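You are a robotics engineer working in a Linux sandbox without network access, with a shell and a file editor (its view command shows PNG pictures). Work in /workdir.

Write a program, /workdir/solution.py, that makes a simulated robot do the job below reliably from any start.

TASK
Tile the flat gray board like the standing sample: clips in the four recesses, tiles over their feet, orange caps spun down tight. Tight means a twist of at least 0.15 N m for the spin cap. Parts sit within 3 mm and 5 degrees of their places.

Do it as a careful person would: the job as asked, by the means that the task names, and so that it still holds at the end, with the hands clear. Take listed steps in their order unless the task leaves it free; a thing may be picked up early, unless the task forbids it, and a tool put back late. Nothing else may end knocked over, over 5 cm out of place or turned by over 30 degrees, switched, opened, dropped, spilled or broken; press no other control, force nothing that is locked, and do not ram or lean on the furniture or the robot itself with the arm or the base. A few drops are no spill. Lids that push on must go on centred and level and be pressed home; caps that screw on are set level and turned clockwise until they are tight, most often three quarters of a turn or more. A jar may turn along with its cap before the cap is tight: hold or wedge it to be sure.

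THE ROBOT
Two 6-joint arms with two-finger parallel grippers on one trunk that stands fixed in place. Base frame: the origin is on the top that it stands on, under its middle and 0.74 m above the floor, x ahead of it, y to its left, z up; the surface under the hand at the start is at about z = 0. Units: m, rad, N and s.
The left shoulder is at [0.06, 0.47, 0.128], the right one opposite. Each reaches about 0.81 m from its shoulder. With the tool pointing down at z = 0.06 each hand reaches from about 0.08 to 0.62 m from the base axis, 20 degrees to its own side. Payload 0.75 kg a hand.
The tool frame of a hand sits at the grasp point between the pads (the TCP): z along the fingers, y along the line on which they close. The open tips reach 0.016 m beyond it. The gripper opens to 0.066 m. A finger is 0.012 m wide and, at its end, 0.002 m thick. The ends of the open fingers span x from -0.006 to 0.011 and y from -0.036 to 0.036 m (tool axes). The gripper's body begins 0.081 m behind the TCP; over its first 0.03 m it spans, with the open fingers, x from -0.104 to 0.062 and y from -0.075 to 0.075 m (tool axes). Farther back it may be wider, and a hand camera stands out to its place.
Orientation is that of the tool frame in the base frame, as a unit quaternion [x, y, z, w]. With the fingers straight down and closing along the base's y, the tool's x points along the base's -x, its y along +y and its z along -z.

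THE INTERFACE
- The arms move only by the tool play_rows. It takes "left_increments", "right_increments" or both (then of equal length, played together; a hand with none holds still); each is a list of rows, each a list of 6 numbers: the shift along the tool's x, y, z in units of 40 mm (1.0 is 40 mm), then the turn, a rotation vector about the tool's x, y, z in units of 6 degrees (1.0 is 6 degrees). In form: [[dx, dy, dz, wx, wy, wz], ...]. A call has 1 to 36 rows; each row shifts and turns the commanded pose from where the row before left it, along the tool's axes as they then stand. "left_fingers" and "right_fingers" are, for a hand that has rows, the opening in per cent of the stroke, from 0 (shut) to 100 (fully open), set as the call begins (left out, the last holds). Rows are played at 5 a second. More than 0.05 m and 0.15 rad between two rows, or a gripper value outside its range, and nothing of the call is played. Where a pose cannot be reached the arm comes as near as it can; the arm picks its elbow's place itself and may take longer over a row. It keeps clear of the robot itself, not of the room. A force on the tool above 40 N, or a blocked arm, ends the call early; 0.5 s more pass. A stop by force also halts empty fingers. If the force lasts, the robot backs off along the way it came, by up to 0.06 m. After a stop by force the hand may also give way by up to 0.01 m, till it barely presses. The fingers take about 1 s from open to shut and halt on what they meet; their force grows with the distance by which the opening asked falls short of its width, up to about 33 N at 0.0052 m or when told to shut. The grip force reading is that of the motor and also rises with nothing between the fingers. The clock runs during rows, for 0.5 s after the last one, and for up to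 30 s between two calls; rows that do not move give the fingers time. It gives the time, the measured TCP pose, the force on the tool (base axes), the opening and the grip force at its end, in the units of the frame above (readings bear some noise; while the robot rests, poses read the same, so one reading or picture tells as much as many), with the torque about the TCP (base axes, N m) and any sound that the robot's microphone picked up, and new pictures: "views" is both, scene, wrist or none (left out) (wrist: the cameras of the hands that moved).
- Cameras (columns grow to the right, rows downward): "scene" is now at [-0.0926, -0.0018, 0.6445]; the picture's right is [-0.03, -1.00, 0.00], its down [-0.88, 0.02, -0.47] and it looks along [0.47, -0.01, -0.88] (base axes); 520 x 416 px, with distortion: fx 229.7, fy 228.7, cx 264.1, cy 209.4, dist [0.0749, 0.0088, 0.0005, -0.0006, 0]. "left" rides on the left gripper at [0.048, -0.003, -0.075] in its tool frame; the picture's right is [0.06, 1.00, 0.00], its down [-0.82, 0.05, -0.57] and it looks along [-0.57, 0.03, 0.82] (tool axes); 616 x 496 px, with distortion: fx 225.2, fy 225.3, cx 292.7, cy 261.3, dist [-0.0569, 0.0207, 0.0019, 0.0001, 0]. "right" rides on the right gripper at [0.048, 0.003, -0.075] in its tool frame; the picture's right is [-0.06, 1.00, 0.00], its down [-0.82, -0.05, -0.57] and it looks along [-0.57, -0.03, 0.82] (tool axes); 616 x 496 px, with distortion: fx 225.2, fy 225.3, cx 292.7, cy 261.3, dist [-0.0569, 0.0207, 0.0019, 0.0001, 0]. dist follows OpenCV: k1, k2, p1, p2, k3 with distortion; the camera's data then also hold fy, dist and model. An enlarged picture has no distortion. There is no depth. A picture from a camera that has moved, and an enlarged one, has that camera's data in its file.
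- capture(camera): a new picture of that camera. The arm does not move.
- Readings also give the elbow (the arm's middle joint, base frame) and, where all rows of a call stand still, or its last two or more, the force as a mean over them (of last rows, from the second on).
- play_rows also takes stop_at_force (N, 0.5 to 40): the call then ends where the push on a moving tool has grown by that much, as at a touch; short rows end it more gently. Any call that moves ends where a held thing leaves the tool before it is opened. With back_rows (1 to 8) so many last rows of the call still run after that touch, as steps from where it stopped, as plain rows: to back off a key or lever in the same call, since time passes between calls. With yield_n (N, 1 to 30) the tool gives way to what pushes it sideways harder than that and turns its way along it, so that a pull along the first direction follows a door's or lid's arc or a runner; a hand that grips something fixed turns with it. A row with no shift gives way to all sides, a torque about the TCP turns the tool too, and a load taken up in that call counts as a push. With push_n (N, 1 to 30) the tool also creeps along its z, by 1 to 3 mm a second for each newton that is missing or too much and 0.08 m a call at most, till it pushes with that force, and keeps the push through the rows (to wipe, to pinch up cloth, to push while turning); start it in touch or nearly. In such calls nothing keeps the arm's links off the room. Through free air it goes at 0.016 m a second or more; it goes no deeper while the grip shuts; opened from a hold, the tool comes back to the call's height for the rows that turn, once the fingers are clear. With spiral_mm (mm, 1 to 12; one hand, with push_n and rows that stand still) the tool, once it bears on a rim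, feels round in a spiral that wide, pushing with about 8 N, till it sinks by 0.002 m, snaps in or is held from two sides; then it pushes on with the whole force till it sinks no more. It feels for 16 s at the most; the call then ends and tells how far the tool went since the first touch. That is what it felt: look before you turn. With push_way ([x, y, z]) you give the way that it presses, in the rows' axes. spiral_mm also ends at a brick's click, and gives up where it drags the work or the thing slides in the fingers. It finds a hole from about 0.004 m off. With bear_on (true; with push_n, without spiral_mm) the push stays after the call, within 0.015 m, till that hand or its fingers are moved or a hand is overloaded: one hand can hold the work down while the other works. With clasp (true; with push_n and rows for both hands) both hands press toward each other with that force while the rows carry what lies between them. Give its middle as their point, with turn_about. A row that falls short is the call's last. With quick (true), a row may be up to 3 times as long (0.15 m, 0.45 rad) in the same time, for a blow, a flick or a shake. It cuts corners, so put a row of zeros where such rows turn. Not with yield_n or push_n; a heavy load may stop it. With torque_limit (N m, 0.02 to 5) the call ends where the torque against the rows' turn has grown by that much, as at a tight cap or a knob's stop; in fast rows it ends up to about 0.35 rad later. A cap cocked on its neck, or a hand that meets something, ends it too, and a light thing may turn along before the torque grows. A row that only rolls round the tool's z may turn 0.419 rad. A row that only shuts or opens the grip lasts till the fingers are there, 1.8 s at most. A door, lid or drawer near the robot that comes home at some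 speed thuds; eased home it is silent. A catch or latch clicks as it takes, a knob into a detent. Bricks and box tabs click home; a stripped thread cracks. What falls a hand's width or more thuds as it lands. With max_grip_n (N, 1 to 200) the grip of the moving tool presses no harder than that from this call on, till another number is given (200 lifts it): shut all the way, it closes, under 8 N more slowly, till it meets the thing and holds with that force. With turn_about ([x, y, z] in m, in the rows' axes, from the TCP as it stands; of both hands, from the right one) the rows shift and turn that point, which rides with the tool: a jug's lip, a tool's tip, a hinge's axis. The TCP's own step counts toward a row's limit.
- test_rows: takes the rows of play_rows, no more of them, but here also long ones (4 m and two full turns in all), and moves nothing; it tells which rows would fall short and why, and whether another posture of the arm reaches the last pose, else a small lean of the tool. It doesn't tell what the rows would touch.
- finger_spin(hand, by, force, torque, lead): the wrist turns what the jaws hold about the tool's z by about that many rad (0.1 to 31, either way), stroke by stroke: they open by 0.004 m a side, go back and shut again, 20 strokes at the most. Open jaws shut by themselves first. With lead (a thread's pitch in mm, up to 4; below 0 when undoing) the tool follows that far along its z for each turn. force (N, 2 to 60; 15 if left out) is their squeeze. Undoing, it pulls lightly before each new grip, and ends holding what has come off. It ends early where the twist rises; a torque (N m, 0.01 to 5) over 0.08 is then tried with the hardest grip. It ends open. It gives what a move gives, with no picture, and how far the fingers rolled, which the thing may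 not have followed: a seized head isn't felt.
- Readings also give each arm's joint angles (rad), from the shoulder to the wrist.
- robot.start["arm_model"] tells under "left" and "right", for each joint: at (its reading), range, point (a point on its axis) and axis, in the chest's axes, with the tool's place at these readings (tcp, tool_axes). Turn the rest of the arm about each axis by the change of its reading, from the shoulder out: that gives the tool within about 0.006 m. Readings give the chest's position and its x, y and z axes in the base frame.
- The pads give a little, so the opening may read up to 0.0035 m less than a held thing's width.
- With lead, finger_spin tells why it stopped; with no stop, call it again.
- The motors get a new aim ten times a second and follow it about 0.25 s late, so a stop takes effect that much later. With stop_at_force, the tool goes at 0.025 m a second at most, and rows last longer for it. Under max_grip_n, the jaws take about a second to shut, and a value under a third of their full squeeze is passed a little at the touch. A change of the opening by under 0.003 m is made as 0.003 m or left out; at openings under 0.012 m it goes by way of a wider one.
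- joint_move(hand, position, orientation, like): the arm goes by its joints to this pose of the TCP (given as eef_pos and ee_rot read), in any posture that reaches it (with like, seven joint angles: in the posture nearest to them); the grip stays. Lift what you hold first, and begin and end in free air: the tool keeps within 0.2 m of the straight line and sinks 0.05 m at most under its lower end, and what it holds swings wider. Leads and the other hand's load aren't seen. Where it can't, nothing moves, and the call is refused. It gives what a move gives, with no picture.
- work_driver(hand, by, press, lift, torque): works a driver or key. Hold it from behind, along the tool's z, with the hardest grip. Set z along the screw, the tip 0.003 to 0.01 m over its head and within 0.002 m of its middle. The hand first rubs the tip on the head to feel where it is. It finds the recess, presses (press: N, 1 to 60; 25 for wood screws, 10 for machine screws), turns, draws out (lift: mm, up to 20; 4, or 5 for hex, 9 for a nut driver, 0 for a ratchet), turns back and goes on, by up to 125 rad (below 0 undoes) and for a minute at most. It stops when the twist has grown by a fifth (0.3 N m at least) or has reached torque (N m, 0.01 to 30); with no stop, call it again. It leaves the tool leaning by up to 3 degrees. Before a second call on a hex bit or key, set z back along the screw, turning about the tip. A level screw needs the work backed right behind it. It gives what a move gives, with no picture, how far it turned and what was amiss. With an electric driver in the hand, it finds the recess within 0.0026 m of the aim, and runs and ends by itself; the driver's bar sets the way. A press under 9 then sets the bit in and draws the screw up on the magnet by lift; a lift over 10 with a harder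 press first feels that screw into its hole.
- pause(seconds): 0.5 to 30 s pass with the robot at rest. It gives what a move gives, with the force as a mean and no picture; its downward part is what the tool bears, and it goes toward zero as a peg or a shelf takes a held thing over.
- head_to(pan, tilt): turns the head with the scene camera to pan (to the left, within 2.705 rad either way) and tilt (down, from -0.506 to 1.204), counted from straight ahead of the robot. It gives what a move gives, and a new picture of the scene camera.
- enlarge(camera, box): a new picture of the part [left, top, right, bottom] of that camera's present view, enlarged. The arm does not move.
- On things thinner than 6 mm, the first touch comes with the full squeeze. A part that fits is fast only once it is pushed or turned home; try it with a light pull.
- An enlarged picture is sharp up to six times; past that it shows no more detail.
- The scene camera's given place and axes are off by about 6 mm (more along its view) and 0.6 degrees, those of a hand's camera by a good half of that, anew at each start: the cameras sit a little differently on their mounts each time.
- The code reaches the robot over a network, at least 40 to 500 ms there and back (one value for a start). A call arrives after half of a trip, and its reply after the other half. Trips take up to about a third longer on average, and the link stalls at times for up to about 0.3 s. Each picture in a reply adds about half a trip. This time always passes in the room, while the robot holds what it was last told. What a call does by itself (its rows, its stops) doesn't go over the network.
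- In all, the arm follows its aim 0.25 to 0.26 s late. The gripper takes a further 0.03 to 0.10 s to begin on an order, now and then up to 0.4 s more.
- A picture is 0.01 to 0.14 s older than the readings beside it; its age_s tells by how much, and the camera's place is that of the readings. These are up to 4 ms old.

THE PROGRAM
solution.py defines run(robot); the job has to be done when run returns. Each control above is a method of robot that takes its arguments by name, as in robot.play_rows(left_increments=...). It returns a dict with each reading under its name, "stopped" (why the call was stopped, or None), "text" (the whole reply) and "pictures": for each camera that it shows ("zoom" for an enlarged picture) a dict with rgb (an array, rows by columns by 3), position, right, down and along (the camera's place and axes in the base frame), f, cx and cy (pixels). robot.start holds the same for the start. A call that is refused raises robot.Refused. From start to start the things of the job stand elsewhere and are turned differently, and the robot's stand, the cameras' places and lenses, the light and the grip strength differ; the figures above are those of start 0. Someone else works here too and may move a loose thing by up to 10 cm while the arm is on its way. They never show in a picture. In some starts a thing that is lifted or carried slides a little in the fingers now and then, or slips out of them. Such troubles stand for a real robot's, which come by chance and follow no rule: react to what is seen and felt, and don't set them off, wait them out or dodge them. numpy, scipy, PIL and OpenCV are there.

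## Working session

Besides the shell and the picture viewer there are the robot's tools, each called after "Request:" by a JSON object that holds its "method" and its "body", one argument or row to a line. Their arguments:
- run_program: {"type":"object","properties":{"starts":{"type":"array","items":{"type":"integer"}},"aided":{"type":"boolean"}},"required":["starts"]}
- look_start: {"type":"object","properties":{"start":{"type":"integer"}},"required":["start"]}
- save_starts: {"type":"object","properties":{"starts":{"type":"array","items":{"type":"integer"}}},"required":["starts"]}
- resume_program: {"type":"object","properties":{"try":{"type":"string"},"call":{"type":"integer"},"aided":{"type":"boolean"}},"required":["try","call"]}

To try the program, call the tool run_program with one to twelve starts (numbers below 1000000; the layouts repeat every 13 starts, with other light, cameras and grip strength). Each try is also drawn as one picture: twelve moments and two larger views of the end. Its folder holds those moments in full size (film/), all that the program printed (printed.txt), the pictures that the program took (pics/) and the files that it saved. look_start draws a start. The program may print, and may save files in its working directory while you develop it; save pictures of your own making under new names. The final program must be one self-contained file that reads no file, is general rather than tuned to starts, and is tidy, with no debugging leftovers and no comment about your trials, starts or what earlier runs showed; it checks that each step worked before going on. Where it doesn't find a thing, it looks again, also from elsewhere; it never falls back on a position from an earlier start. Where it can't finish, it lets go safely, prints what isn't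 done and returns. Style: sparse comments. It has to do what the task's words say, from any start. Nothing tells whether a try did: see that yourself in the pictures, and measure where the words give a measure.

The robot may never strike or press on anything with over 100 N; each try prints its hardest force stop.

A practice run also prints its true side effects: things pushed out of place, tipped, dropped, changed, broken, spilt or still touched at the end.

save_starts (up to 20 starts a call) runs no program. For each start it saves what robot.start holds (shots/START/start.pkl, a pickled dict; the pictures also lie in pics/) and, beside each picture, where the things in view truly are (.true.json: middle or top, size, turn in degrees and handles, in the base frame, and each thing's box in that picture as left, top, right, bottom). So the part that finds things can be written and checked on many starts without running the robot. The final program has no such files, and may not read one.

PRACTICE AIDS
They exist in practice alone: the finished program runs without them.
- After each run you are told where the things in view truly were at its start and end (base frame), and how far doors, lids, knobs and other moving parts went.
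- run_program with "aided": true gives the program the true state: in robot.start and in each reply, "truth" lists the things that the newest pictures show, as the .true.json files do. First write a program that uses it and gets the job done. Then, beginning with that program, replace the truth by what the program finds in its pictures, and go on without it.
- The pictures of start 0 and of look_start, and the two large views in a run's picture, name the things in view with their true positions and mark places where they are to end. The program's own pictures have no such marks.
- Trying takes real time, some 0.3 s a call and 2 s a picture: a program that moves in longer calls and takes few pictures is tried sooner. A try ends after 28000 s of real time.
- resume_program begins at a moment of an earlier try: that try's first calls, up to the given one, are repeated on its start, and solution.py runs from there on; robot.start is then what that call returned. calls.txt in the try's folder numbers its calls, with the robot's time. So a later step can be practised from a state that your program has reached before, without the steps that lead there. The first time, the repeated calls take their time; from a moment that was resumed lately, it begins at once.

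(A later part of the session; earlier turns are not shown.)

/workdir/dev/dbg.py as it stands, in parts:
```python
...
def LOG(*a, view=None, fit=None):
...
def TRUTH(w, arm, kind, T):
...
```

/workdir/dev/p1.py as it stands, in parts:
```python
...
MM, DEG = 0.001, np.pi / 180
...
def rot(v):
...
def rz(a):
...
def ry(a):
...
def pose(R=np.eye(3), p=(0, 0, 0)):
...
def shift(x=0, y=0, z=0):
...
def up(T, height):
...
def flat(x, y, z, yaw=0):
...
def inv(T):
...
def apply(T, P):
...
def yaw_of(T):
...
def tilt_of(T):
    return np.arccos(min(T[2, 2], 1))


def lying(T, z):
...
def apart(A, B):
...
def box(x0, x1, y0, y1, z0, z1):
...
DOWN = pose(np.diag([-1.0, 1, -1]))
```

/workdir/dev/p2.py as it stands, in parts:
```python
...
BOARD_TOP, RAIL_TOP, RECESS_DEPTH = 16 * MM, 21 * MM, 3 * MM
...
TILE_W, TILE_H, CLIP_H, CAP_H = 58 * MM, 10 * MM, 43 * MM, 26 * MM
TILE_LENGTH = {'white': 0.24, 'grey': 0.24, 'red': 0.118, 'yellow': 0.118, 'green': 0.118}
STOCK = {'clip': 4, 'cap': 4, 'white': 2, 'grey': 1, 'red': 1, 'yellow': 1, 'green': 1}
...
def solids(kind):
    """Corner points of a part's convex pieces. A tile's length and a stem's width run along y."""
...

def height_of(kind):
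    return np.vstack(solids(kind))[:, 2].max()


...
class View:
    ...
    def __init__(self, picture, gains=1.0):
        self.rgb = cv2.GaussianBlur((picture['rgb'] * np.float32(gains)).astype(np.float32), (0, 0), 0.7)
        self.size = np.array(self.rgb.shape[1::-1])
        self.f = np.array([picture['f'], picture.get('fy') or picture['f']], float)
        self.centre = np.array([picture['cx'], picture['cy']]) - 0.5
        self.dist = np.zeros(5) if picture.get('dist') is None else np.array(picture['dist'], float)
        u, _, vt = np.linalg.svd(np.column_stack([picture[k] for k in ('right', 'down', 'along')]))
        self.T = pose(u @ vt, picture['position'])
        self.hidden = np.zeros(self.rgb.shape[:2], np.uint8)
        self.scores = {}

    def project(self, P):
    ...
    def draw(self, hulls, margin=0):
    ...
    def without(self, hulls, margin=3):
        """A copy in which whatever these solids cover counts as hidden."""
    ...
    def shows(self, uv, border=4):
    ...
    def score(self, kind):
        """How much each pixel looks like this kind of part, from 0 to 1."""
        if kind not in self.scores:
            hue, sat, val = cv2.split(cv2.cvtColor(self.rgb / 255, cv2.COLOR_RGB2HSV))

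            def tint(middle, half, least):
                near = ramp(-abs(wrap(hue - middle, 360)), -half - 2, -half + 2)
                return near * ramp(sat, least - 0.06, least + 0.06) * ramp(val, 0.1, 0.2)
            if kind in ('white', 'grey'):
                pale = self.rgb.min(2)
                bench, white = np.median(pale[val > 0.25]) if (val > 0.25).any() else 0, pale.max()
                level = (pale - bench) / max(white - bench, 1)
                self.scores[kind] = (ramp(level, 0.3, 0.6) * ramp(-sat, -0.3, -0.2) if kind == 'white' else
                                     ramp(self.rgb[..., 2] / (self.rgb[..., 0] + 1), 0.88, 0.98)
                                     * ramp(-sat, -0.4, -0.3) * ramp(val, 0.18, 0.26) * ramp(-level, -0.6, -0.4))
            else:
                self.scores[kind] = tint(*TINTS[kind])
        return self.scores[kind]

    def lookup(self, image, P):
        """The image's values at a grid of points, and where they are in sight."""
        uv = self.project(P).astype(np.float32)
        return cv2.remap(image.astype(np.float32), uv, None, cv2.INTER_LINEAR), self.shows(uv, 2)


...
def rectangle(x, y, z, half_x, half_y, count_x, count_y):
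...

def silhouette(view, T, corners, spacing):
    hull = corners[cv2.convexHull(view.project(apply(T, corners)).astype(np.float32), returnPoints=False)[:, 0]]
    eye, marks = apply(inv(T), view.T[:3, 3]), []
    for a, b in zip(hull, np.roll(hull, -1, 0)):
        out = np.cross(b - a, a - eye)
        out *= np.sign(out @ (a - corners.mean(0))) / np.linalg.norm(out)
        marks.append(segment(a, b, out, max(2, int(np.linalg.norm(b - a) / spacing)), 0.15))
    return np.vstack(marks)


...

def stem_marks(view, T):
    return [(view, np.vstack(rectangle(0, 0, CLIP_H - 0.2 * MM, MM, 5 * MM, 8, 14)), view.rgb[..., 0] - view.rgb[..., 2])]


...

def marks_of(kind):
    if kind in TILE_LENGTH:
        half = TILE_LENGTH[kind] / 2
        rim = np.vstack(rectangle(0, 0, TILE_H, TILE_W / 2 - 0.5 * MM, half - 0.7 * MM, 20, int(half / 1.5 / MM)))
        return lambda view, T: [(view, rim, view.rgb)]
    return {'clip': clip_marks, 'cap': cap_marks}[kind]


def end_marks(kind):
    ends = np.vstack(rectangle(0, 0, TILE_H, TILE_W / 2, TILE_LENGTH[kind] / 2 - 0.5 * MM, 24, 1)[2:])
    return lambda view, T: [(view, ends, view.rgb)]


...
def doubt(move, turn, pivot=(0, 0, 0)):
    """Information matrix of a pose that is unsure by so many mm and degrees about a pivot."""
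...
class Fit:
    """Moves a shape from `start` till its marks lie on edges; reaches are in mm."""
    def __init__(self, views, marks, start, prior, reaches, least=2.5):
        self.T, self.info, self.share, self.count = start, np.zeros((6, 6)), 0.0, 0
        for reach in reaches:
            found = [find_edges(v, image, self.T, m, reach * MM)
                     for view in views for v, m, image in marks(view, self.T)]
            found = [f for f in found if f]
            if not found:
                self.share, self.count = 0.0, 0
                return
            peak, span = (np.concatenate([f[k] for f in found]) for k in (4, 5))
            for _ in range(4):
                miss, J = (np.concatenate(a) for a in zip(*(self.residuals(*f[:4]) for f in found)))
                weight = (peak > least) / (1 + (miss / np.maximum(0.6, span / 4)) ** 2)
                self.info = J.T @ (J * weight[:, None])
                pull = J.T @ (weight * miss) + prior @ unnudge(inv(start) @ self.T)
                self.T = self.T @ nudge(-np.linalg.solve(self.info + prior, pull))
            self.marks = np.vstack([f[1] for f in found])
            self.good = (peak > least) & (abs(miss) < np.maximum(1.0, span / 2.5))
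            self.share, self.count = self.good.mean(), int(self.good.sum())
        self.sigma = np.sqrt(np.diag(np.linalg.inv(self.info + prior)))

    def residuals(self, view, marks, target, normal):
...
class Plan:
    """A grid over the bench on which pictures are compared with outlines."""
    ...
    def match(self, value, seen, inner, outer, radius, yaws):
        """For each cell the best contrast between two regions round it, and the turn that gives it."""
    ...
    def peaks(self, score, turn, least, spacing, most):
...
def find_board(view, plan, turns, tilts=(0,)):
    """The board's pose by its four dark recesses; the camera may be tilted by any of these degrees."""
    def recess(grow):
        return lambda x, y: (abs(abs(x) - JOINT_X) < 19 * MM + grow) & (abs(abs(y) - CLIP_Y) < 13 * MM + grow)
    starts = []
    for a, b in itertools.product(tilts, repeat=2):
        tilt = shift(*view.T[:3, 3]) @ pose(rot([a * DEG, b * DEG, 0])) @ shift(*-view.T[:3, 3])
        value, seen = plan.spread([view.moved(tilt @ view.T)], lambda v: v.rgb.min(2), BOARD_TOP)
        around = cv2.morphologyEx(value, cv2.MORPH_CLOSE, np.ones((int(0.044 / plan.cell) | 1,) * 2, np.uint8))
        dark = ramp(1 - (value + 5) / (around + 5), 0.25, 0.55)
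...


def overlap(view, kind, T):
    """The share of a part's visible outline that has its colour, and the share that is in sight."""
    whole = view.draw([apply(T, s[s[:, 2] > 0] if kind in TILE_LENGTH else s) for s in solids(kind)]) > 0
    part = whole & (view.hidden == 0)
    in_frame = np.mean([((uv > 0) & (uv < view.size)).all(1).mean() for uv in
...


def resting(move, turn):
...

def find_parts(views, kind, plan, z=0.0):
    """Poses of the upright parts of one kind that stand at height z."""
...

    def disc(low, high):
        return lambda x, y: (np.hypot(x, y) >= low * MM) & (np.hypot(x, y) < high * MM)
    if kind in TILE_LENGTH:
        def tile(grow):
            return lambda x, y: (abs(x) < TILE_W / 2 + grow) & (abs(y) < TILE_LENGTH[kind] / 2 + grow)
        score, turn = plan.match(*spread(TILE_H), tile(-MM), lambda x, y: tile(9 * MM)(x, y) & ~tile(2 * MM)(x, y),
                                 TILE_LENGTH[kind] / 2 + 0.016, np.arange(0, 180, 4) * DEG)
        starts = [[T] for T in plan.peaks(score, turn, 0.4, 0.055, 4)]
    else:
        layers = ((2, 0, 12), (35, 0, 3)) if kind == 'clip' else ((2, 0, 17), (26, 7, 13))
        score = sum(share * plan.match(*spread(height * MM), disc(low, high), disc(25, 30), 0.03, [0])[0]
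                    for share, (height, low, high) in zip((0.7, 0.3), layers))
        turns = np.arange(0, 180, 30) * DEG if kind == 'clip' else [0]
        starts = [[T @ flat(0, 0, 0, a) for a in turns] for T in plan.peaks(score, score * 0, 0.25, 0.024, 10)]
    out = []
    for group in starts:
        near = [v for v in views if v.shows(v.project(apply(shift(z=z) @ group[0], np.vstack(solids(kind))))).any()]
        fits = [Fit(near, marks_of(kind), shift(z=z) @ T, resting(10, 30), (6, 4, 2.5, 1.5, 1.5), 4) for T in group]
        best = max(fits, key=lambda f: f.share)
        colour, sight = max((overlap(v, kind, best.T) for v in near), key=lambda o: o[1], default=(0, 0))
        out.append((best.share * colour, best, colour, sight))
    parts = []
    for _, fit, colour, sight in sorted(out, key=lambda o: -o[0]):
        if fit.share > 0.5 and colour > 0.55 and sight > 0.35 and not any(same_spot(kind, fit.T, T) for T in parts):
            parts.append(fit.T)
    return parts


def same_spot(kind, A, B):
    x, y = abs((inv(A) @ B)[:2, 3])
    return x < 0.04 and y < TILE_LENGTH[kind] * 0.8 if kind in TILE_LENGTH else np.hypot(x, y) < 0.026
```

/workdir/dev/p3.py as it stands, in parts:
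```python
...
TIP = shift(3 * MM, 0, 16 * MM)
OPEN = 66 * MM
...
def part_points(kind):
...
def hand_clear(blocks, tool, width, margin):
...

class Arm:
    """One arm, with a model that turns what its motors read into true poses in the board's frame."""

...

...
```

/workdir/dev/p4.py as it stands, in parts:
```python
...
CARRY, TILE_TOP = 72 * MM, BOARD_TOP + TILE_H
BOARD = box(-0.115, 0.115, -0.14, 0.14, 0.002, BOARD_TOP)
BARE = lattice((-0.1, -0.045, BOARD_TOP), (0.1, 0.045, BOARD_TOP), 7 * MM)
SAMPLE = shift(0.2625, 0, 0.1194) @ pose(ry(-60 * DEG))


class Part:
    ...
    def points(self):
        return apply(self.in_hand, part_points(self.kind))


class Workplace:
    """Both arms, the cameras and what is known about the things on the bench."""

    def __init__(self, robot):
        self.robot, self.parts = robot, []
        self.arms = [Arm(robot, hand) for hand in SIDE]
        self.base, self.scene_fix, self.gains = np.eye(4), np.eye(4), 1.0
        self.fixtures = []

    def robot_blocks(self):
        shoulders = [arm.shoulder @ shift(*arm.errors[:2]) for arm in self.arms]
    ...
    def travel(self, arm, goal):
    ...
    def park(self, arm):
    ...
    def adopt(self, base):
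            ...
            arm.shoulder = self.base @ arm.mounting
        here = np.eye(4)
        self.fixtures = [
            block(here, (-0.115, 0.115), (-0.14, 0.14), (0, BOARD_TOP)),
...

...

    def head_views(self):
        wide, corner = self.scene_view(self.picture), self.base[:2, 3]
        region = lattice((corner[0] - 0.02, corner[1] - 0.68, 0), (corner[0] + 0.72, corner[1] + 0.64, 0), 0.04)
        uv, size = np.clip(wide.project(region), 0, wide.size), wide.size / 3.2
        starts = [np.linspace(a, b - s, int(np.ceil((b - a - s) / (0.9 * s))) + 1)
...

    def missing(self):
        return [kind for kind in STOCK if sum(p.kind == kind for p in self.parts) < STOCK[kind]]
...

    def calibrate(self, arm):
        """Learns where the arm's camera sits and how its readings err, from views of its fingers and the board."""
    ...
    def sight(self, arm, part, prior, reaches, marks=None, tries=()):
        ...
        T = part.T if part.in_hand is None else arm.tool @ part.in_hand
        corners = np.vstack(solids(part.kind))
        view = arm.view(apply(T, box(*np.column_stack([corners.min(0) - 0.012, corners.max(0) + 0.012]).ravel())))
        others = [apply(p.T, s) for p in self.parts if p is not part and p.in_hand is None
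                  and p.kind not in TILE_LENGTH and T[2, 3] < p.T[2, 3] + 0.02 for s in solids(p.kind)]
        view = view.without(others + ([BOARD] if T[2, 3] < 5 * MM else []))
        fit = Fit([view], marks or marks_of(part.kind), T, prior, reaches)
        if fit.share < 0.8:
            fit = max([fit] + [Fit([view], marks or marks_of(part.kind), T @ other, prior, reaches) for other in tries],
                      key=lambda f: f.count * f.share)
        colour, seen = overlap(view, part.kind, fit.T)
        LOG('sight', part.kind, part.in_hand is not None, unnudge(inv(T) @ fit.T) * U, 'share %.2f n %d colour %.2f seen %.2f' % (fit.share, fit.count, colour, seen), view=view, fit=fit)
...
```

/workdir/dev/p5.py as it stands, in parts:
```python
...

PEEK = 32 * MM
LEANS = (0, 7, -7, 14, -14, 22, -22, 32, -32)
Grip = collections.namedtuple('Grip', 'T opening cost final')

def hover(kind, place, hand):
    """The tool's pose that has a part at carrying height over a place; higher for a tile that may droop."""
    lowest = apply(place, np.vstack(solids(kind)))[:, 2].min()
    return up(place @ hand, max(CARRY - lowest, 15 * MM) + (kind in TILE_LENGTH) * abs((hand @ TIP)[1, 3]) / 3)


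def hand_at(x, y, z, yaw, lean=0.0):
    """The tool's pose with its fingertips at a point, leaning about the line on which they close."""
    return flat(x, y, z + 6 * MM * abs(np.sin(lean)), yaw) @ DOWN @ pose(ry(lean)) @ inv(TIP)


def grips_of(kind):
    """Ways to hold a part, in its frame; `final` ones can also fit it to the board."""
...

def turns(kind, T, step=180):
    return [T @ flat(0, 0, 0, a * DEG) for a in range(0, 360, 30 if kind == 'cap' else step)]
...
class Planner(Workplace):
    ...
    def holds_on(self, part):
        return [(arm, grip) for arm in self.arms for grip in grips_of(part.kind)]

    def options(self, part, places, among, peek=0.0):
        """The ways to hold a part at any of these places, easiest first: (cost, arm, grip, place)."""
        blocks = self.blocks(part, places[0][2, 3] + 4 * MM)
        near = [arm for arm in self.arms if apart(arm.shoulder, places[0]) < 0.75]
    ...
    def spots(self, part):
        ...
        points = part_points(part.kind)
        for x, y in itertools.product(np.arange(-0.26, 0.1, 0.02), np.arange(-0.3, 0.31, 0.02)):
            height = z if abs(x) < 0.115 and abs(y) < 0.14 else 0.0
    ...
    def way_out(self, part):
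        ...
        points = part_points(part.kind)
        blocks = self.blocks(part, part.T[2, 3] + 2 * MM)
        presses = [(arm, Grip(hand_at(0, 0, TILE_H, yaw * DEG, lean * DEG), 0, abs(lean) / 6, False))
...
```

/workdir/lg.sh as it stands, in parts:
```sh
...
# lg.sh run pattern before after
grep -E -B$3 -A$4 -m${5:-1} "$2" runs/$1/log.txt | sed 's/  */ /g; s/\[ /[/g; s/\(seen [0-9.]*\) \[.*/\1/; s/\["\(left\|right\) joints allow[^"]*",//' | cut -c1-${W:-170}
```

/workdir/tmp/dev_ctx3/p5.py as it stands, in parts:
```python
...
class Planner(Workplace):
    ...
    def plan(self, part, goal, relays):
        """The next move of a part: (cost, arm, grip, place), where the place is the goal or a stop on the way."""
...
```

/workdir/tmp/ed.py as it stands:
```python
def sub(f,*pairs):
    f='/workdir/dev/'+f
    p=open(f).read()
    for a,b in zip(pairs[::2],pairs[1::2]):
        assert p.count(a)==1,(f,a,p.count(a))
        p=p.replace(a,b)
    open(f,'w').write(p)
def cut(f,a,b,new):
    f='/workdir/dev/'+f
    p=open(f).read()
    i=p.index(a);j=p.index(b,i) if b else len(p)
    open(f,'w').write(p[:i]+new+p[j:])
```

```bash
cd /workdir; for s in 1 5 8; do echo == $s; grep -E "ALL|STEP cap|twist|turned.*stopped" runs/024_start$s/log.txt | sed 's/  */ /g; s/(left hand).*//; s/(right hand).*//' | cut -c1-150; done; for r in runs/02[0-2]*; do echo == $r; grep -E "ALL" $r/log.txt | sed 's/  */ /g'; done
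```

```text
== 1
 STEP cap_clip cap 0.031 0.07
 turned l c364 t 546.2 [30.17 68.74 40.43] F [-1.9 1.5 -1.8] w 25.8 stopped in row 6 
 twist [-0.03, 0.28, 0.2, 0.33, 0.3]
 ALL r(-1,61)-1 y(-1,-62)0 w(61,0)-1 w(-63,0)0 c(31,70)-3 c(-32,-71)0 c(-32,70)0 c(30,-70)0
 STEP cap_clip cap -0.031 -0.07
 turned r c432 t 672.1 [-31.87 -69.87 38.35] F [-0.2 0.7 -1. ] w 25.5 stopped in row 5 
 twist [-0.14, 0.13, 0.12, 0.25, 0.28]
 ALL r(-1,61)-1 y(0,-61)-1 w(61,0)-1 w(-62,0)-1 c(31,70)-3 c(-31,-70)-4 c(-31,70)-1 c(30,-70)0
 STEP cap_clip cap 0.031 -0.07
 STEP cap_clip cap 0.031 -0.07
 turned r c531 t 824.7 [ 28.97 -68.26 38.35] F [-0.7 -1.5 -1.9] w 25.5 stopped in row 9 
 twist [-0.15, 0.11, 0.22, 0.15, 0.22, 0.28, 0.26]
 ALL r(-1,61)-1 y(-1,-61)-1 w(61,0)0 w(-62,0)-1 c(31,70)-2 c(-31,-70)-3 c(-31,70)-1 c(31,-70)-4
 STEP cap_clip cap -0.031 0.07
 turned l c607 t 963.4 [-30.48 71.54 41.38] F [-1.6 1.2 -0.3] w 27.0 stopped in row 5 
 twist [-0.14, 0.21, 0.26, 0.28]
 ALL r(0,60)0 y(-1,-61)-1 w(61,0)0 w(-62,0)-1 c(31,70)-2 c(-31,-70)-3 c(-31,70)-3 c(31,-70)-3
== 5
 STEP cap_clip cap 0.031 0.07
 turned l c378 t 616.2 [29.3 67.66 39.31] F [ 0.1 -1.8 -0.3] w 25.5 stopped in row 6 
 twist [-0.09, 0.22, 0.24, 0.25, 0.29]
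 ALL r(0,61)-1 y(0,-62)0 w(-61,1)0 w(62,-1)-1 c(-31,-71)0 c(30,-69)0 c(31,70)-4 c(-31,70)0
 STEP cap_clip cap -0.031 -0.07
 turned r c451 t 757.8 [-29.98 -69.66 39.03] F [-0.9 0.1 0.2] w 25.2 stopped in row 6 
 twist [-0.11, 0.14, 0.22, 0.25, 0.21, 0.21, 0.27, 0.25]
 ALL r(0,61)-1 y(0,-62)-1 w(-62,1)0 w(62,0)-1 c(-30,-70)-3 c(31,-70)0 c(31,70)-4 c(-31,70)0
 STEP cap_clip cap 0.031 -0.07
 turned r c538 t 904.7 [ 34.57 -69.76 42.01] F [-0.4 -0.1 0.3] w 25.2 stopped in row 6 
 twist [-0.11, 0.1, 0.21, 0.22, 0.28, 0.23, 0.29, 0.24, 0.32, 0.25]
 ALL r(0,61)-1 y(0,-61)-1 w(-62,1)0 w(62,-1)0 c(-30,-70)-3 c(32,-69)-1 c(31,70)-3 c(-31,70)0
 STEP cap_clip cap -0.031 0.07
 turned l c630 t 1072.1 [-31.98 68.41 39.82] F [ 0.6 -0.9 -2.6] w 25.5 stopped in row 6 
 twist [-0.07, 0.2, 0.35, 0.35]
 ALL r(0,61)-1 y(0,-61)-1 w(-62,1)0 w(62,-1)0 c(-30,-70)-3 c(32,-69)-1 c(31,70)-3 c(-30,70)-4
== 8
 STEP cap_clip cap 0.031 0.07
 turned l c407 t 602.0 [31.5 70.24 39.01] F [ 0.9 -1.5 2.1] w 25.5 stopped in row 5 
 twist [-0.25, 0.05, 0.13, 0.21, 0.32, 0.31]
 ALL r(-1,62)0 y(-1,-60)0 w(-62,-1)0 w(62,0)-1 c(31,69)-1 c(-32,70)0 c(-31,-70)0 c(30,-70)0
 STEP cap_clip cap -0.031 -0.07
 turned l c482 t 735.3 [-31.65 -70.82 40.73] F [-1. 2.7 0.2] w 25.5 stopped in row 7 
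 twist [-0.19, 0.09, 0.18, 0.24, 0.28, 0.26]
 ALL r(-1,62)0 y(0,-61)-1 w(-62,0)0 w(62,0)-1 c(31,69)-1 c(-32,70)0 c(-31,-70)-4
 STEP cap_clip cap 0.031 -0.07
 turned l c553 t 873.1 [ 31.31 -69.7 38.88] F [-2. 3.1 -2.1] w 25.5 stopped in row 7 
 twist [-0.16, 0.16, 0.24, 0.22, 0.25, 0.24, 0.22, 0.22, 0.27, 0.24, 0.26, 0.23, 0.27, 0.24, 0.24, 0.32]
 ALL r(-1,62)0 y(0,-61)-1 w(-62,0)0 w(62,0)-1 c(31,69)-1 c(-32,70)0 c(-31,-70)-3 c(30,-71)-2
 STEP cap_clip cap -0.031 0.07
 turned l c640 t 1004.1 [-30.26 70.16 38.72] F [0.6 0.3 0. ] w 25.5 stopped in row 7 
 twist [-0.26, 0.1, 0.21, 0.28, 0.24, 0.29, 0.25]
 ALL r(0,62)0 y(0,-60)-1 w(-62,0)0 w(62,0)-1 c(32,69)-1 c(-31,70)-4 c(-31,-70)-3
== runs/020_start1
== runs/020_start10
== runs/020_start6
== runs/020_start7
== runs/021_start1
== runs/021_start10
== runs/021_start6
== runs/022_start0
 ALL r(-1,62)-1 y(0,-60)0 w(61,0)-1 w(-61,-1)0 c(30,-70)0 c(31,70)-4 c(-31,-70)0 c(-31,70)0
 ALL r(-1,61)-1 y(0,-61)-2 w(61,0)-1 w(-62,1)0 c(30,-70)-1 c(31,70)-3 c(-31,-70)-4 c(-31,70)0
 ALL r(-1,61)0 y(0,-60)-2 w(62,1)0 w(-62,1)0 c(31,-71)0 c(31,70)-3 c(-31,-70)-3 c(-31,70)0
 ALL r(-1,61)0 y(0,-60)-1 w(62,1)0 w(-62,1)0 c(31,-71)0 c(31,70)-2 c(-31,-70)-3 c(-31,70)-3
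 ALL r(-1,61)0 y(-1,-60)-1 w(62,1)0 w(-63,1)0 c(31,-71)0 c(31,70)-2 c(-31,-70)-3 c(-31,70)-3
== runs/022_start10
 ALL r(-1,62)0 y(0,-61)0 w(60,0)0 w(-62,0)0 c(-32,-71)0 c(30,-69)0 c(-32,70)0 c(30,69)-1
 ALL r(-1,62)0 y(0,-60)-2 w(60,0)0 w(-63,0)-1 c(-31,-71)-1 c(30,-69)0 c(-32,70)-1 c(30,69)-1
 ALL r(-1,61)0 y(0,-60)-2 w(61,0)0 w(-63,0)-1 c(-31,-71)0 c(31,-69)-2 c(-32,70)-1 c(30,69)0
 ALL r(-1,62)0 y(0,-60)-2 w(61,0)0 w(-64,0)0 c(-31,-71)0 c(31,-70)-2 c(-31,70)-3 c(31,69)0
== runs/022_start11
 ALL r(-1,59)-1 y(-1,-61)0 w(62,0)1 w(-62,1)0 c(30,-70)0 c(-32,-70)0 c(-32,69)0 c(30,70)-2
 ALL r(-1,59)-1 y(1,-61)-2 w(62,0)1 w(-62,0)1 c(31,-70)0 c(-30,-70)-2
 ALL r(-2,59)-1 y(1,-61)-2 w(61,-1)0 w(-62,1)1 c(31,-71)-2
 ALL r(-1,59)-1 y(1,-61)-2 w(61,-1)0 w(-62,1)1 c(31,-70)-2 c(-31,70)-3 c(31,70)-2
== runs/022_start2
== runs/022_start4
 ALL r(-1,61)1 y(0,-61)0 w(63,0)0 w(-61,-1)0 c(-31,71)0 c(30,-70)0 c(31,70)-3 c(-31,-70)0
 ALL r(-1,61)1 y(1,-61)2 w(63,0)0 w(-63,-1)1 c(-31,71)0 c(31,70)-3 c(-32,-69)-1
 ALL r(-1,61)1 y(1,-62)0 w(63,0)0 w(-62,0)0 c(-31,71)0 c(31,70)-3 c(-31,-69)-2
 ALL r(-1,61)1 y(1,-61)1 w(63,0)0 w(-62,0)0 c(-31,71)0 c(31,-71)-2 c(31,70)-3
 ALL r(0,61)0 y(1,-61)1 w(63,0)-1 w(-62,0)0 c(-31,70)-4 c(31,70)-3
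== runs/022_start5
== runs/022_start8
```

```bash
cd /workdir; mkdir -p tmp/dev_ctx4 && cp dev/*.py tmp/dev_ctx4/; cat > tmp/e1.py <<'EOF'
from ed import *
sub('p2.py',
'''def height_of(kind):
    return np.vstack(solids(kind))[:, 2].max()
''','''def corners(kind, T=np.eye(4)):
    return apply(T, np.vstack(solids(kind)))


def coloured(kind):
    """The pieces that show a part's colour: of a tile, its top alone."""
    return [s[s[:, 2] > 0] if kind in TILE_LENGTH else s for s in solids(kind)]


def attitudes(kind):
    """Ways in which a fallen part may lie, about the middle of its outline."""
    if kind in TILE_LENGTH:
        ways = [(a, b, 0) for a in (0, 12, -12, 25, -25) for b in (0, 20, -20)]
    else:
        tips = [(0, 0), (100, 0), (0, 113) if kind == 'clip' else (180, 0)]
        ways = [(a, b, yaw) for a, b in tips for yaw in range(0, 360, 20)]
    return [pose(rz(yaw * DEG) @ rot([a * DEG, b * DEG, 0])) @ shift(z=-10 * MM) for a, b, yaw in ways]
''',
'''        self.hidden = np.zeros(self.rgb.shape[:2], np.uint8)
''','''        self.pale = self.rgb.min(2)
        self.chroma = self.rgb.max(2) - self.pale
        self.hidden = np.zeros(self.rgb.shape[:2], np.uint8)
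''',
'''                pale = self.rgb.min(2)
                bench, white = np.median(pale[val > 0.25]) if (val > 0.25).any() else 0, pale.max()
                level = (pale - bench) / max(white - bench, 1)
''','''                bench = np.median(self.pale[val > 0.25]) if (val > 0.25).any() else 0
                level = (self.pale - bench) / max(self.pale.max() - bench, 1)
''',
'''    def lookup(self, image, P):''','''    def shade(self, kind):
        """An image that brightens from a tile of this kind outward."""
        return {'white': -self.pale, 'grey': self.rgb}.get(kind, -self.chroma)

    def lookup(self, image, P):''',
'''def silhouette(view, T, corners, spacing):
    hull = corners[cv2.convexHull(view.project(apply(T, corners)).astype(np.float32), returnPoints=False)[:, 0]]
''','''def silhouette(view, T, solid, spacing):
    hull = solid[cv2.convexHull(view.project(apply(T, solid)).astype(np.float32), returnPoints=False)[:, 0]]
''',
"(a - corners.mean(0))) / np.linalg.norm(out)","(a - solid.mean(0))) / (np.linalg.norm(out) + 1e-12)",
'''def stem_marks(view, T):''','''def standing_marks(view, T):
    """The part of a stem that stands clear of the tiles."""
    marks = silhouette(view, T, solids('clip')[1], 2 * MM)
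    return [(view, marks[marks[:, 2] > 18 * MM], view.rgb[..., 0] - view.rgb[..., 2])]


def stem_marks(view, T):''',
'''def marks_of(kind):
    if kind in TILE_LENGTH:
        half = TILE_LENGTH[kind] / 2
        rim = np.vstack(rectangle(0, 0, TILE_H, TILE_W / 2 - 0.5 * MM, half - 0.7 * MM, 20, int(half / 1.5 / MM)))
        return lambda view, T: [(view, rim, view.rgb)]
    return {'clip': clip_marks, 'cap': cap_marks}[kind]
''','''def marks_of(kind, upright=True):
    if kind in TILE_LENGTH:
        half = TILE_LENGTH[kind] / 2
        rim = np.vstack(rectangle(0, 0, TILE_H, TILE_W / 2 - 0.5 * MM, half - 0.7 * MM, 20, int(half / 1.5 / MM)))
        return lambda view, T: [(view, rim, view.shade(kind))]
    if kind == 'cap' and not upright:
        return lambda view, T: [(view.without([apply(T, b)]), silhouette(view, T, a, 3 * MM), -255 * view.score(kind))
                                for a, b in itertools.permutations(solids(kind))]
    return {'clip': clip_marks, 'cap': cap_marks}[kind]
''',
"    return lambda view, T: [(view, ends, view.rgb)]","    return lambda view, T: [(view, ends, view.shade(kind))]",
"lambda v: v.rgb.min(2), BOARD_TOP)","lambda v: v.pale, BOARD_TOP)",
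"    whole = view.draw([apply(T, s[s[:, 2] > 0] if kind in TILE_LENGTH else s) for s in solids(kind)]) > 0\n","    whole = view.draw([apply(T, s) for s in coloured(kind)]) > 0\n",
"        self.sigma = np.sqrt(np.diag(np.linalg.inv(self.info + prior)))\n","",
)
cut('p2.py','def find_parts(',None,'''def disc(low, high):
    return lambda x, y: (np.hypot(x, y) >= low * MM) & (np.hypot(x, y) < high * MM)


def traces(views, kind, plan, z):
    """For each cell at height z, how much of a part's colour stands out there, and at what turn."""
    def tile(grow):
        return lambda x, y: (abs(x) < TILE_W / 2 + grow) & (abs(y) < TILE_LENGTH[kind] / 2 + grow)
    spread = plan.spread(views, lambda v: v.score(kind), z)
    if kind not in TILE_LENGTH:
        return plan.match(*spread, disc(0, 17), disc(34, 40), 0.04, [0])
    return plan.match(*spread, tile(-MM), lambda x, y: tile(9 * MM)(x, y) & ~tile(2 * MM)(x, y),
                      TILE_LENGTH[kind] / 2 + 0.016, np.arange(0, 180, 4) * DEG)


def find_parts(views, kind, plan):
    """Poses of the parts of one kind that stand upright on the bench."""
    if kind in TILE_LENGTH:
        starts = [[T] for T in plan.peaks(*traces(views, kind, plan, TILE_H), 0.4, 0.055, 4)]
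    else:
        layers = ((2, 0, 12), (35, 0, 3)) if kind == 'clip' else ((2, 0, 17), (26, 7, 13))
        score = sum(share * plan.match(*plan.spread(views, lambda v: v.score(kind), height * MM),
                                       disc(low, high), disc(25, 30), 0.03, [0])[0]
                    for share, (height, low, high) in zip((0.7, 0.3), layers))
        yaws = np.arange(0, 180, 30) * DEG if kind == 'clip' else [0]
        starts = [[T @ flat(0, 0, 0, a) for a in yaws] for T in plan.peaks(score, score * 0, 0.25, 0.024, 10)]
    out = []
    for group in starts:
        near = [v for v in views if v.shows(v.project(corners(kind, group[0]))).any()]
        fits = [Fit(near, marks_of(kind), T, resting(10, 30), (6, 4, 2.5, 1.5, 1.5), 4) for T in group]
        best = max(fits, key=lambda f: f.share)
        colour, sight = max((overlap(v, kind, best.T) for v in near), key=lambda o: o[1], default=(0, 0))
        out.append((best.share * colour, best, colour, sight))
    parts = []
    for _, fit, colour, sight in sorted(out, key=lambda o: -o[0]):
        if fit.share > 0.5 and colour > 0.55 and sight > 0.35 and not any(same_spot(kind, fit.T, T) for T in parts):
            parts.append(fit.T)
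    return parts


def find_fallen(views, kind, plan):
    """The pose of a part that may lie any way up and at any height, from views from several sides; or None."""
    scores = [view.score(kind) * (view.hidden == 0) for view in views]
    totals = [score.sum() for score in scores]

    def agreement(T):
        shared = either = 0.0
        for view, score, total in zip(views, scores, totals):
            mask = view.draw([apply(T, s) for s in coloured(kind)]) > view.hidden
            inside = score[mask].sum()
            shared, either = shared + inside, either + mask.sum() + total - inside
        return shared / max(either, 1)
    spots = [up(T, z) for z in np.arange(10, 60, 8) * MM for T in plan.peaks(*traces(views, kind, plan, z), 0.08, 0.02, 1)]
    starts = [max((T @ way for T in spots), key=agreement) for way in attitudes(kind)] if spots else []
    starts = sorted(starts, key=agreement)[::-1]
    few = [T for k, T in enumerate(starts) if sum(S[:3, 2] @ T[:3, 2] > 0.99 for S in starts[:k]) < 3][:12]
    reaches = (15, 12, 8) * (kind in TILE_LENGTH) + (8, 6, 4, 3, 2, 2)
    fits = [Fit(views, marks_of(kind, False), T, doubt(10, 15), reaches, 4) for T in few]
    best = max(fits, key=lambda f: agreement(f.T) * f.share, default=None)
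    colour = best and max(overlap(view, kind, best.T)[0] for view in views)
    if best: [LOG('fallen', kind, best.T[:3, 3] * 1000, 'tilt %.0f share %.2f n %d colour %.2f agree %.2f' % (tilt_of(best.T) / DEG, best.share, best.count, colour, agreement(best.T)), view=v, shape=(kind, best.T)) for v in views]
    if not best or best.share < 0.5 or best.count < 40 or colour < 0.6:
        return None
    return lying(best.T, best.T[2, 3]) if tilt_of(best.T) < (1.5 if kind in TILE_LENGTH else 4) * DEG else best.T


def same_spot(kind, A, B):
    x, y = abs((inv(A) @ B)[:2, 3])
    return x < 0.04 and y < TILE_LENGTH[kind] * 0.8 if kind in TILE_LENGTH else np.hypot(x, y) < 0.026
''')
sub('p1.py',"np.arccos(min(T[2, 2], 1))","np.arccos(np.clip(T[2, 2], -1, 1))")

sub('p3.py',
'''class Arm:''','''def hand_at(x, y, z, yaw, lean=0.0):
    """The tool's pose with its fingertips at a point, leaning about the line on which they close."""
    return flat(x, y, z + 6 * MM * abs(np.sin(lean)), yaw) @ DOWN @ pose(ry(lean)) @ inv(TIP)


class Arm:''')

sub('p4.py',
'''SAMPLE = shift(0.2625, 0, 0.1194) @ pose(ry(-60 * DEG))
''','''SAMPLE = shift(0.2625, 0, 0.1194) @ pose(ry(-60 * DEG))
STAND = np.vstack([apply(SAMPLE, box(-0.11, 0.25, -0.15, 0.15, 0, 0)), box(0.205, 0.36, -0.15, 0.15, 0, 0.025)])
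''',
'''        return apply(self.in_hand, part_points(self.kind))
''','''        return apply(self.in_hand, part_points(self.kind))

    def hulls(self):
        return [apply(self.T, s) for s in solids(self.kind)]

    @property
    def tipped(self):
        return tilt_of(self.T) > 45 * DEG

    @property
    def on_board(self):
        return (abs(apply(self.T, part_points(self.kind))[:, :2]) < (0.105, 0.125)).all(1).any()
''',
'''        self.fixtures = []
''','''        self.fixtures, self.bench, self.picture, self.wanted = [], None, None, set()
''',
'''        here = np.eye(4)
''','''        here, (x, y) = np.eye(4), base[:2, 3]
        self.bench = Plan(x - 0.12, x + 0.78, y - 0.76, y + 0.76, 2.5 * MM)
''',
'''    def head_views(self):
''','''    def head_views(self):
        for arm in self.arms:
            self.park(arm)
''',
'''        corners = np.vstack(solids(part.kind))
        view = arm.view(apply(T, box(*np.column_stack([corners.min(0) - 0.012, corners.max(0) + 0.012]).ravel())))
        others = [apply(p.T, s) for p in self.parts if p is not part and p.in_hand is None
                  and p.kind not in TILE_LENGTH and T[2, 3] < p.T[2, 3] + 0.02 for s in solids(p.kind)]
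        view = view.without(others + ([BOARD] if T[2, 3] < 5 * MM else []))
        fit = Fit([view], marks or marks_of(part.kind), T, prior, reaches)
        if fit.share < 0.8:
            fit = max([fit] + [Fit([view], marks or marks_of(part.kind), T @ other, prior, reaches) for other in tries],
                      key=lambda f: f.count * f.share)
''','''        marks = marks or marks_of(part.kind, not part.tipped)
        others = [hull for p in self.parts if p is not part and p.in_hand is None
                  and p.kind not in TILE_LENGTH and T[2, 3] < p.T[2, 3] + 0.02 for hull in p.hulls()]
        view = arm.view(surroundings(part.kind, T))
        view = view.without(others + [BOARD] * bool(T[2, 3] < 5 * MM and tilt_of(T) < 3 * DEG))
        fit = Fit([view], marks, T, prior, reaches)
        if fit.share < 0.8:
            fit = max([fit] + [Fit([view], marks, T @ other, prior, reaches) for other in tries], key=lambda f: f.count * f.share)
''',
'''class Workplace:''','''def surroundings(kind, T):
    P = corners(kind)
    return apply(T, box(*np.column_stack([P.min(0) - 0.012, P.max(0) + 0.012]).ravel()))


class Workplace:''')
cut('p4.py','    def missing(self):','    def calibrate(','''    def look_over(self, spot):
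        """Brings a hand's camera to face a spot from up to three sides, and yields the arm at each."""
        def lookouts(arm):
            toward, blocks = np.arctan2(*(spot - arm.shoulder)[1::-1, 3]), self.blocks()
            sides = (next((T for back, lean in itertools.product((0.05, 0, 0.1, 0.15), (0, -15, 15, -30))
                           for T in [flat(*spot[:2, 3], 0, toward + turn * DEG) @ hand_at(-back, 0, 0.115, 0, lean * DEG)]
                           if arm.reaches(T, 0.1) and hand_clear(blocks, T, OPEN, 15 * MM)), None)
                     for turn in (-65, 0, 65, 120, -120, 30, -30))
            return arm, [T for T in sides if T is not None][:3]
        arm, goals = max(map(lookouts, sorted(self.arms, key=lambda a: apart(a.shoulder, spot))), key=lambda l: len(l[1]))
        arm.opening = OPEN
        for goal in goals:
            self.travel(arm, goal)
            yield arm

    def lacks(self, kind):
        return sum(p.kind == kind for p in self.parts) < STOCK[kind]

    def unexplained(self, views, kind):
        """The views without the sample, the known parts of this kind and what stands in front of a tile."""
        known = [p for p in self.parts if p.kind == kind or (kind in TILE_LENGTH and p.kind not in TILE_LENGTH)]
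        return [view.without([STAND] + [hull for p in known for hull in p.hulls()]) for view in views]

    def search(self, views):
        """Notes the parts, not known yet, that these views show upright on the bench."""
        for kind in filter(self.lacks, STOCK):
            known = [p.T for p in self.parts if p.kind == kind]
            for T in find_parts([view.without([BOARD]) for view in self.unexplained(views, kind)], kind, self.bench):
                if self.lacks(kind) and not Part(kind, T).on_board and not any(same_spot(kind, S, T) for S in known):
                    self.parts.append(Part(kind, T))
                    LOG('found', kind, T[:3, 3] * 1000, round(yaw_of(T) / DEG))

    def hunt(self, views):
        """Takes a close look wherever these views show the colour of a part that is missing."""
        for kind in filter(self.lacks, sorted(self.wanted)):
            size = TILE_LENGTH.get(kind, 0.04) / 2 + 0.045
            seen = traces(self.unexplained(views, kind), kind, self.bench, 0.02)
            for spot in self.bench.peaks(*seen, 0.2 if kind in TILE_LENGTH else 0.1, size / 2, 5):
                if self.lacks(kind):
                    LOG('trace', kind, spot[:2, 3] * 1000)
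                    x, y = spot[:2, 3]
                    region = (x - size, x + size, y - size, y + size)
                    close = self.unexplained([arm.view(box(*region, 0, 0.04)) for arm in self.look_over(spot)], kind)
                    KEEP(close, kind, region)
                    T = find_fallen(close, kind, Plan(*region)) if close else None
                    if T is not None and all(apart(p.T, T) > 12 * MM for p in self.parts if p.kind == kind):
                        self.parts.append(Part(kind, T))
                        TRUTH(self, None, kind, T)
        self.search(views)

    def find_missing(self):
        if any(map(self.lacks, self.wanted)):
            self.hunt(self.head_views())

''')

cut('p5.py','def hand_at(','def grips_of(','')
sub('p5.py',
'''    lowest = apply(place, np.vstack(solids(kind)))[:, 2].min()
    return up(place @ hand, max(CARRY - lowest, 15 * MM)''','''    return up(place @ hand, max(CARRY - lowest(kind, place), 15 * MM)''',
'''def hover(''','''def lowest(kind, T):
    return corners(kind, T)[:, 2].min()


def hover(''',
'''def turns(''','''def righting_grips(kind, T):
    """Grips across a part that has tipped over, with the hand leaning toward its top end."""
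    middle, heading = apply(T, (0, 0, 17 * MM)), np.arctan2(T[1, 2], T[0, 2])
    sides = range(0, 360, 45) if tilt_of(T) > 150 * DEG else (0, 15, -15)
    depth, gaps = (7, (50, 42)) if kind == 'cap' else (4, (30, 20))
    return [Grip(inv(T) @ flat(*middle, heading + side * DEG) @ pose(ry(lean * DEG)) @ hand_at(0, 0, -depth * MM, yaw),
                 gap * MM, (SLANT / DEG - lean) / 3 + abs(side) / 5 * (len(sides) == 3) + (gap < gaps[0]), False)
            for side in sides for lean in (35, 28, 20, 10, 0) for yaw in (0, np.pi) for gap in gaps]


def at_rest(kind, hand):
    """A held part on level ground, as nearly upright as the hand can lean."""
    back = -hand[:3, 2]
    axis = np.cross(back, (0, 0, 1))
    T = pose(rot(axis / (np.linalg.norm(axis) + 1e-9) * max(np.arccos(np.clip(back[2], -1, 1)) - SLANT, 0)))
    return up(T, -lowest(kind, T))


def turns(''',
"PEEK = 32 * MM\n","PEEK, SLANT = 32 * MM, 35 * DEG\n",
'''        return [(arm, grip) for arm in self.arms for grip in grips_of(part.kind)]
''','''        tipped = part.tipped and part.kind not in TILE_LENGTH
        return [(arm, grip) for arm in self.arms
                for grip in (righting_grips(part.kind, part.T) if tipped else grips_of(part.kind))]
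''',
"self.blocks(part, places[0][2, 3] + 4 * MM)","self.blocks(part, lowest(part.kind, places[0]) + 4 * MM)",
"np.arange(-0.3, 0.31, 0.02)","np.arange(-0.36, 0.37, 0.02)",
"self.blocks(part, part.T[2, 3] + 2 * MM)","self.blocks(part, lowest(part.kind, part.T) + 2 * MM)",
)
EOF
cd tmp && python3 e1.py && echo ok
```

```text
ok
```

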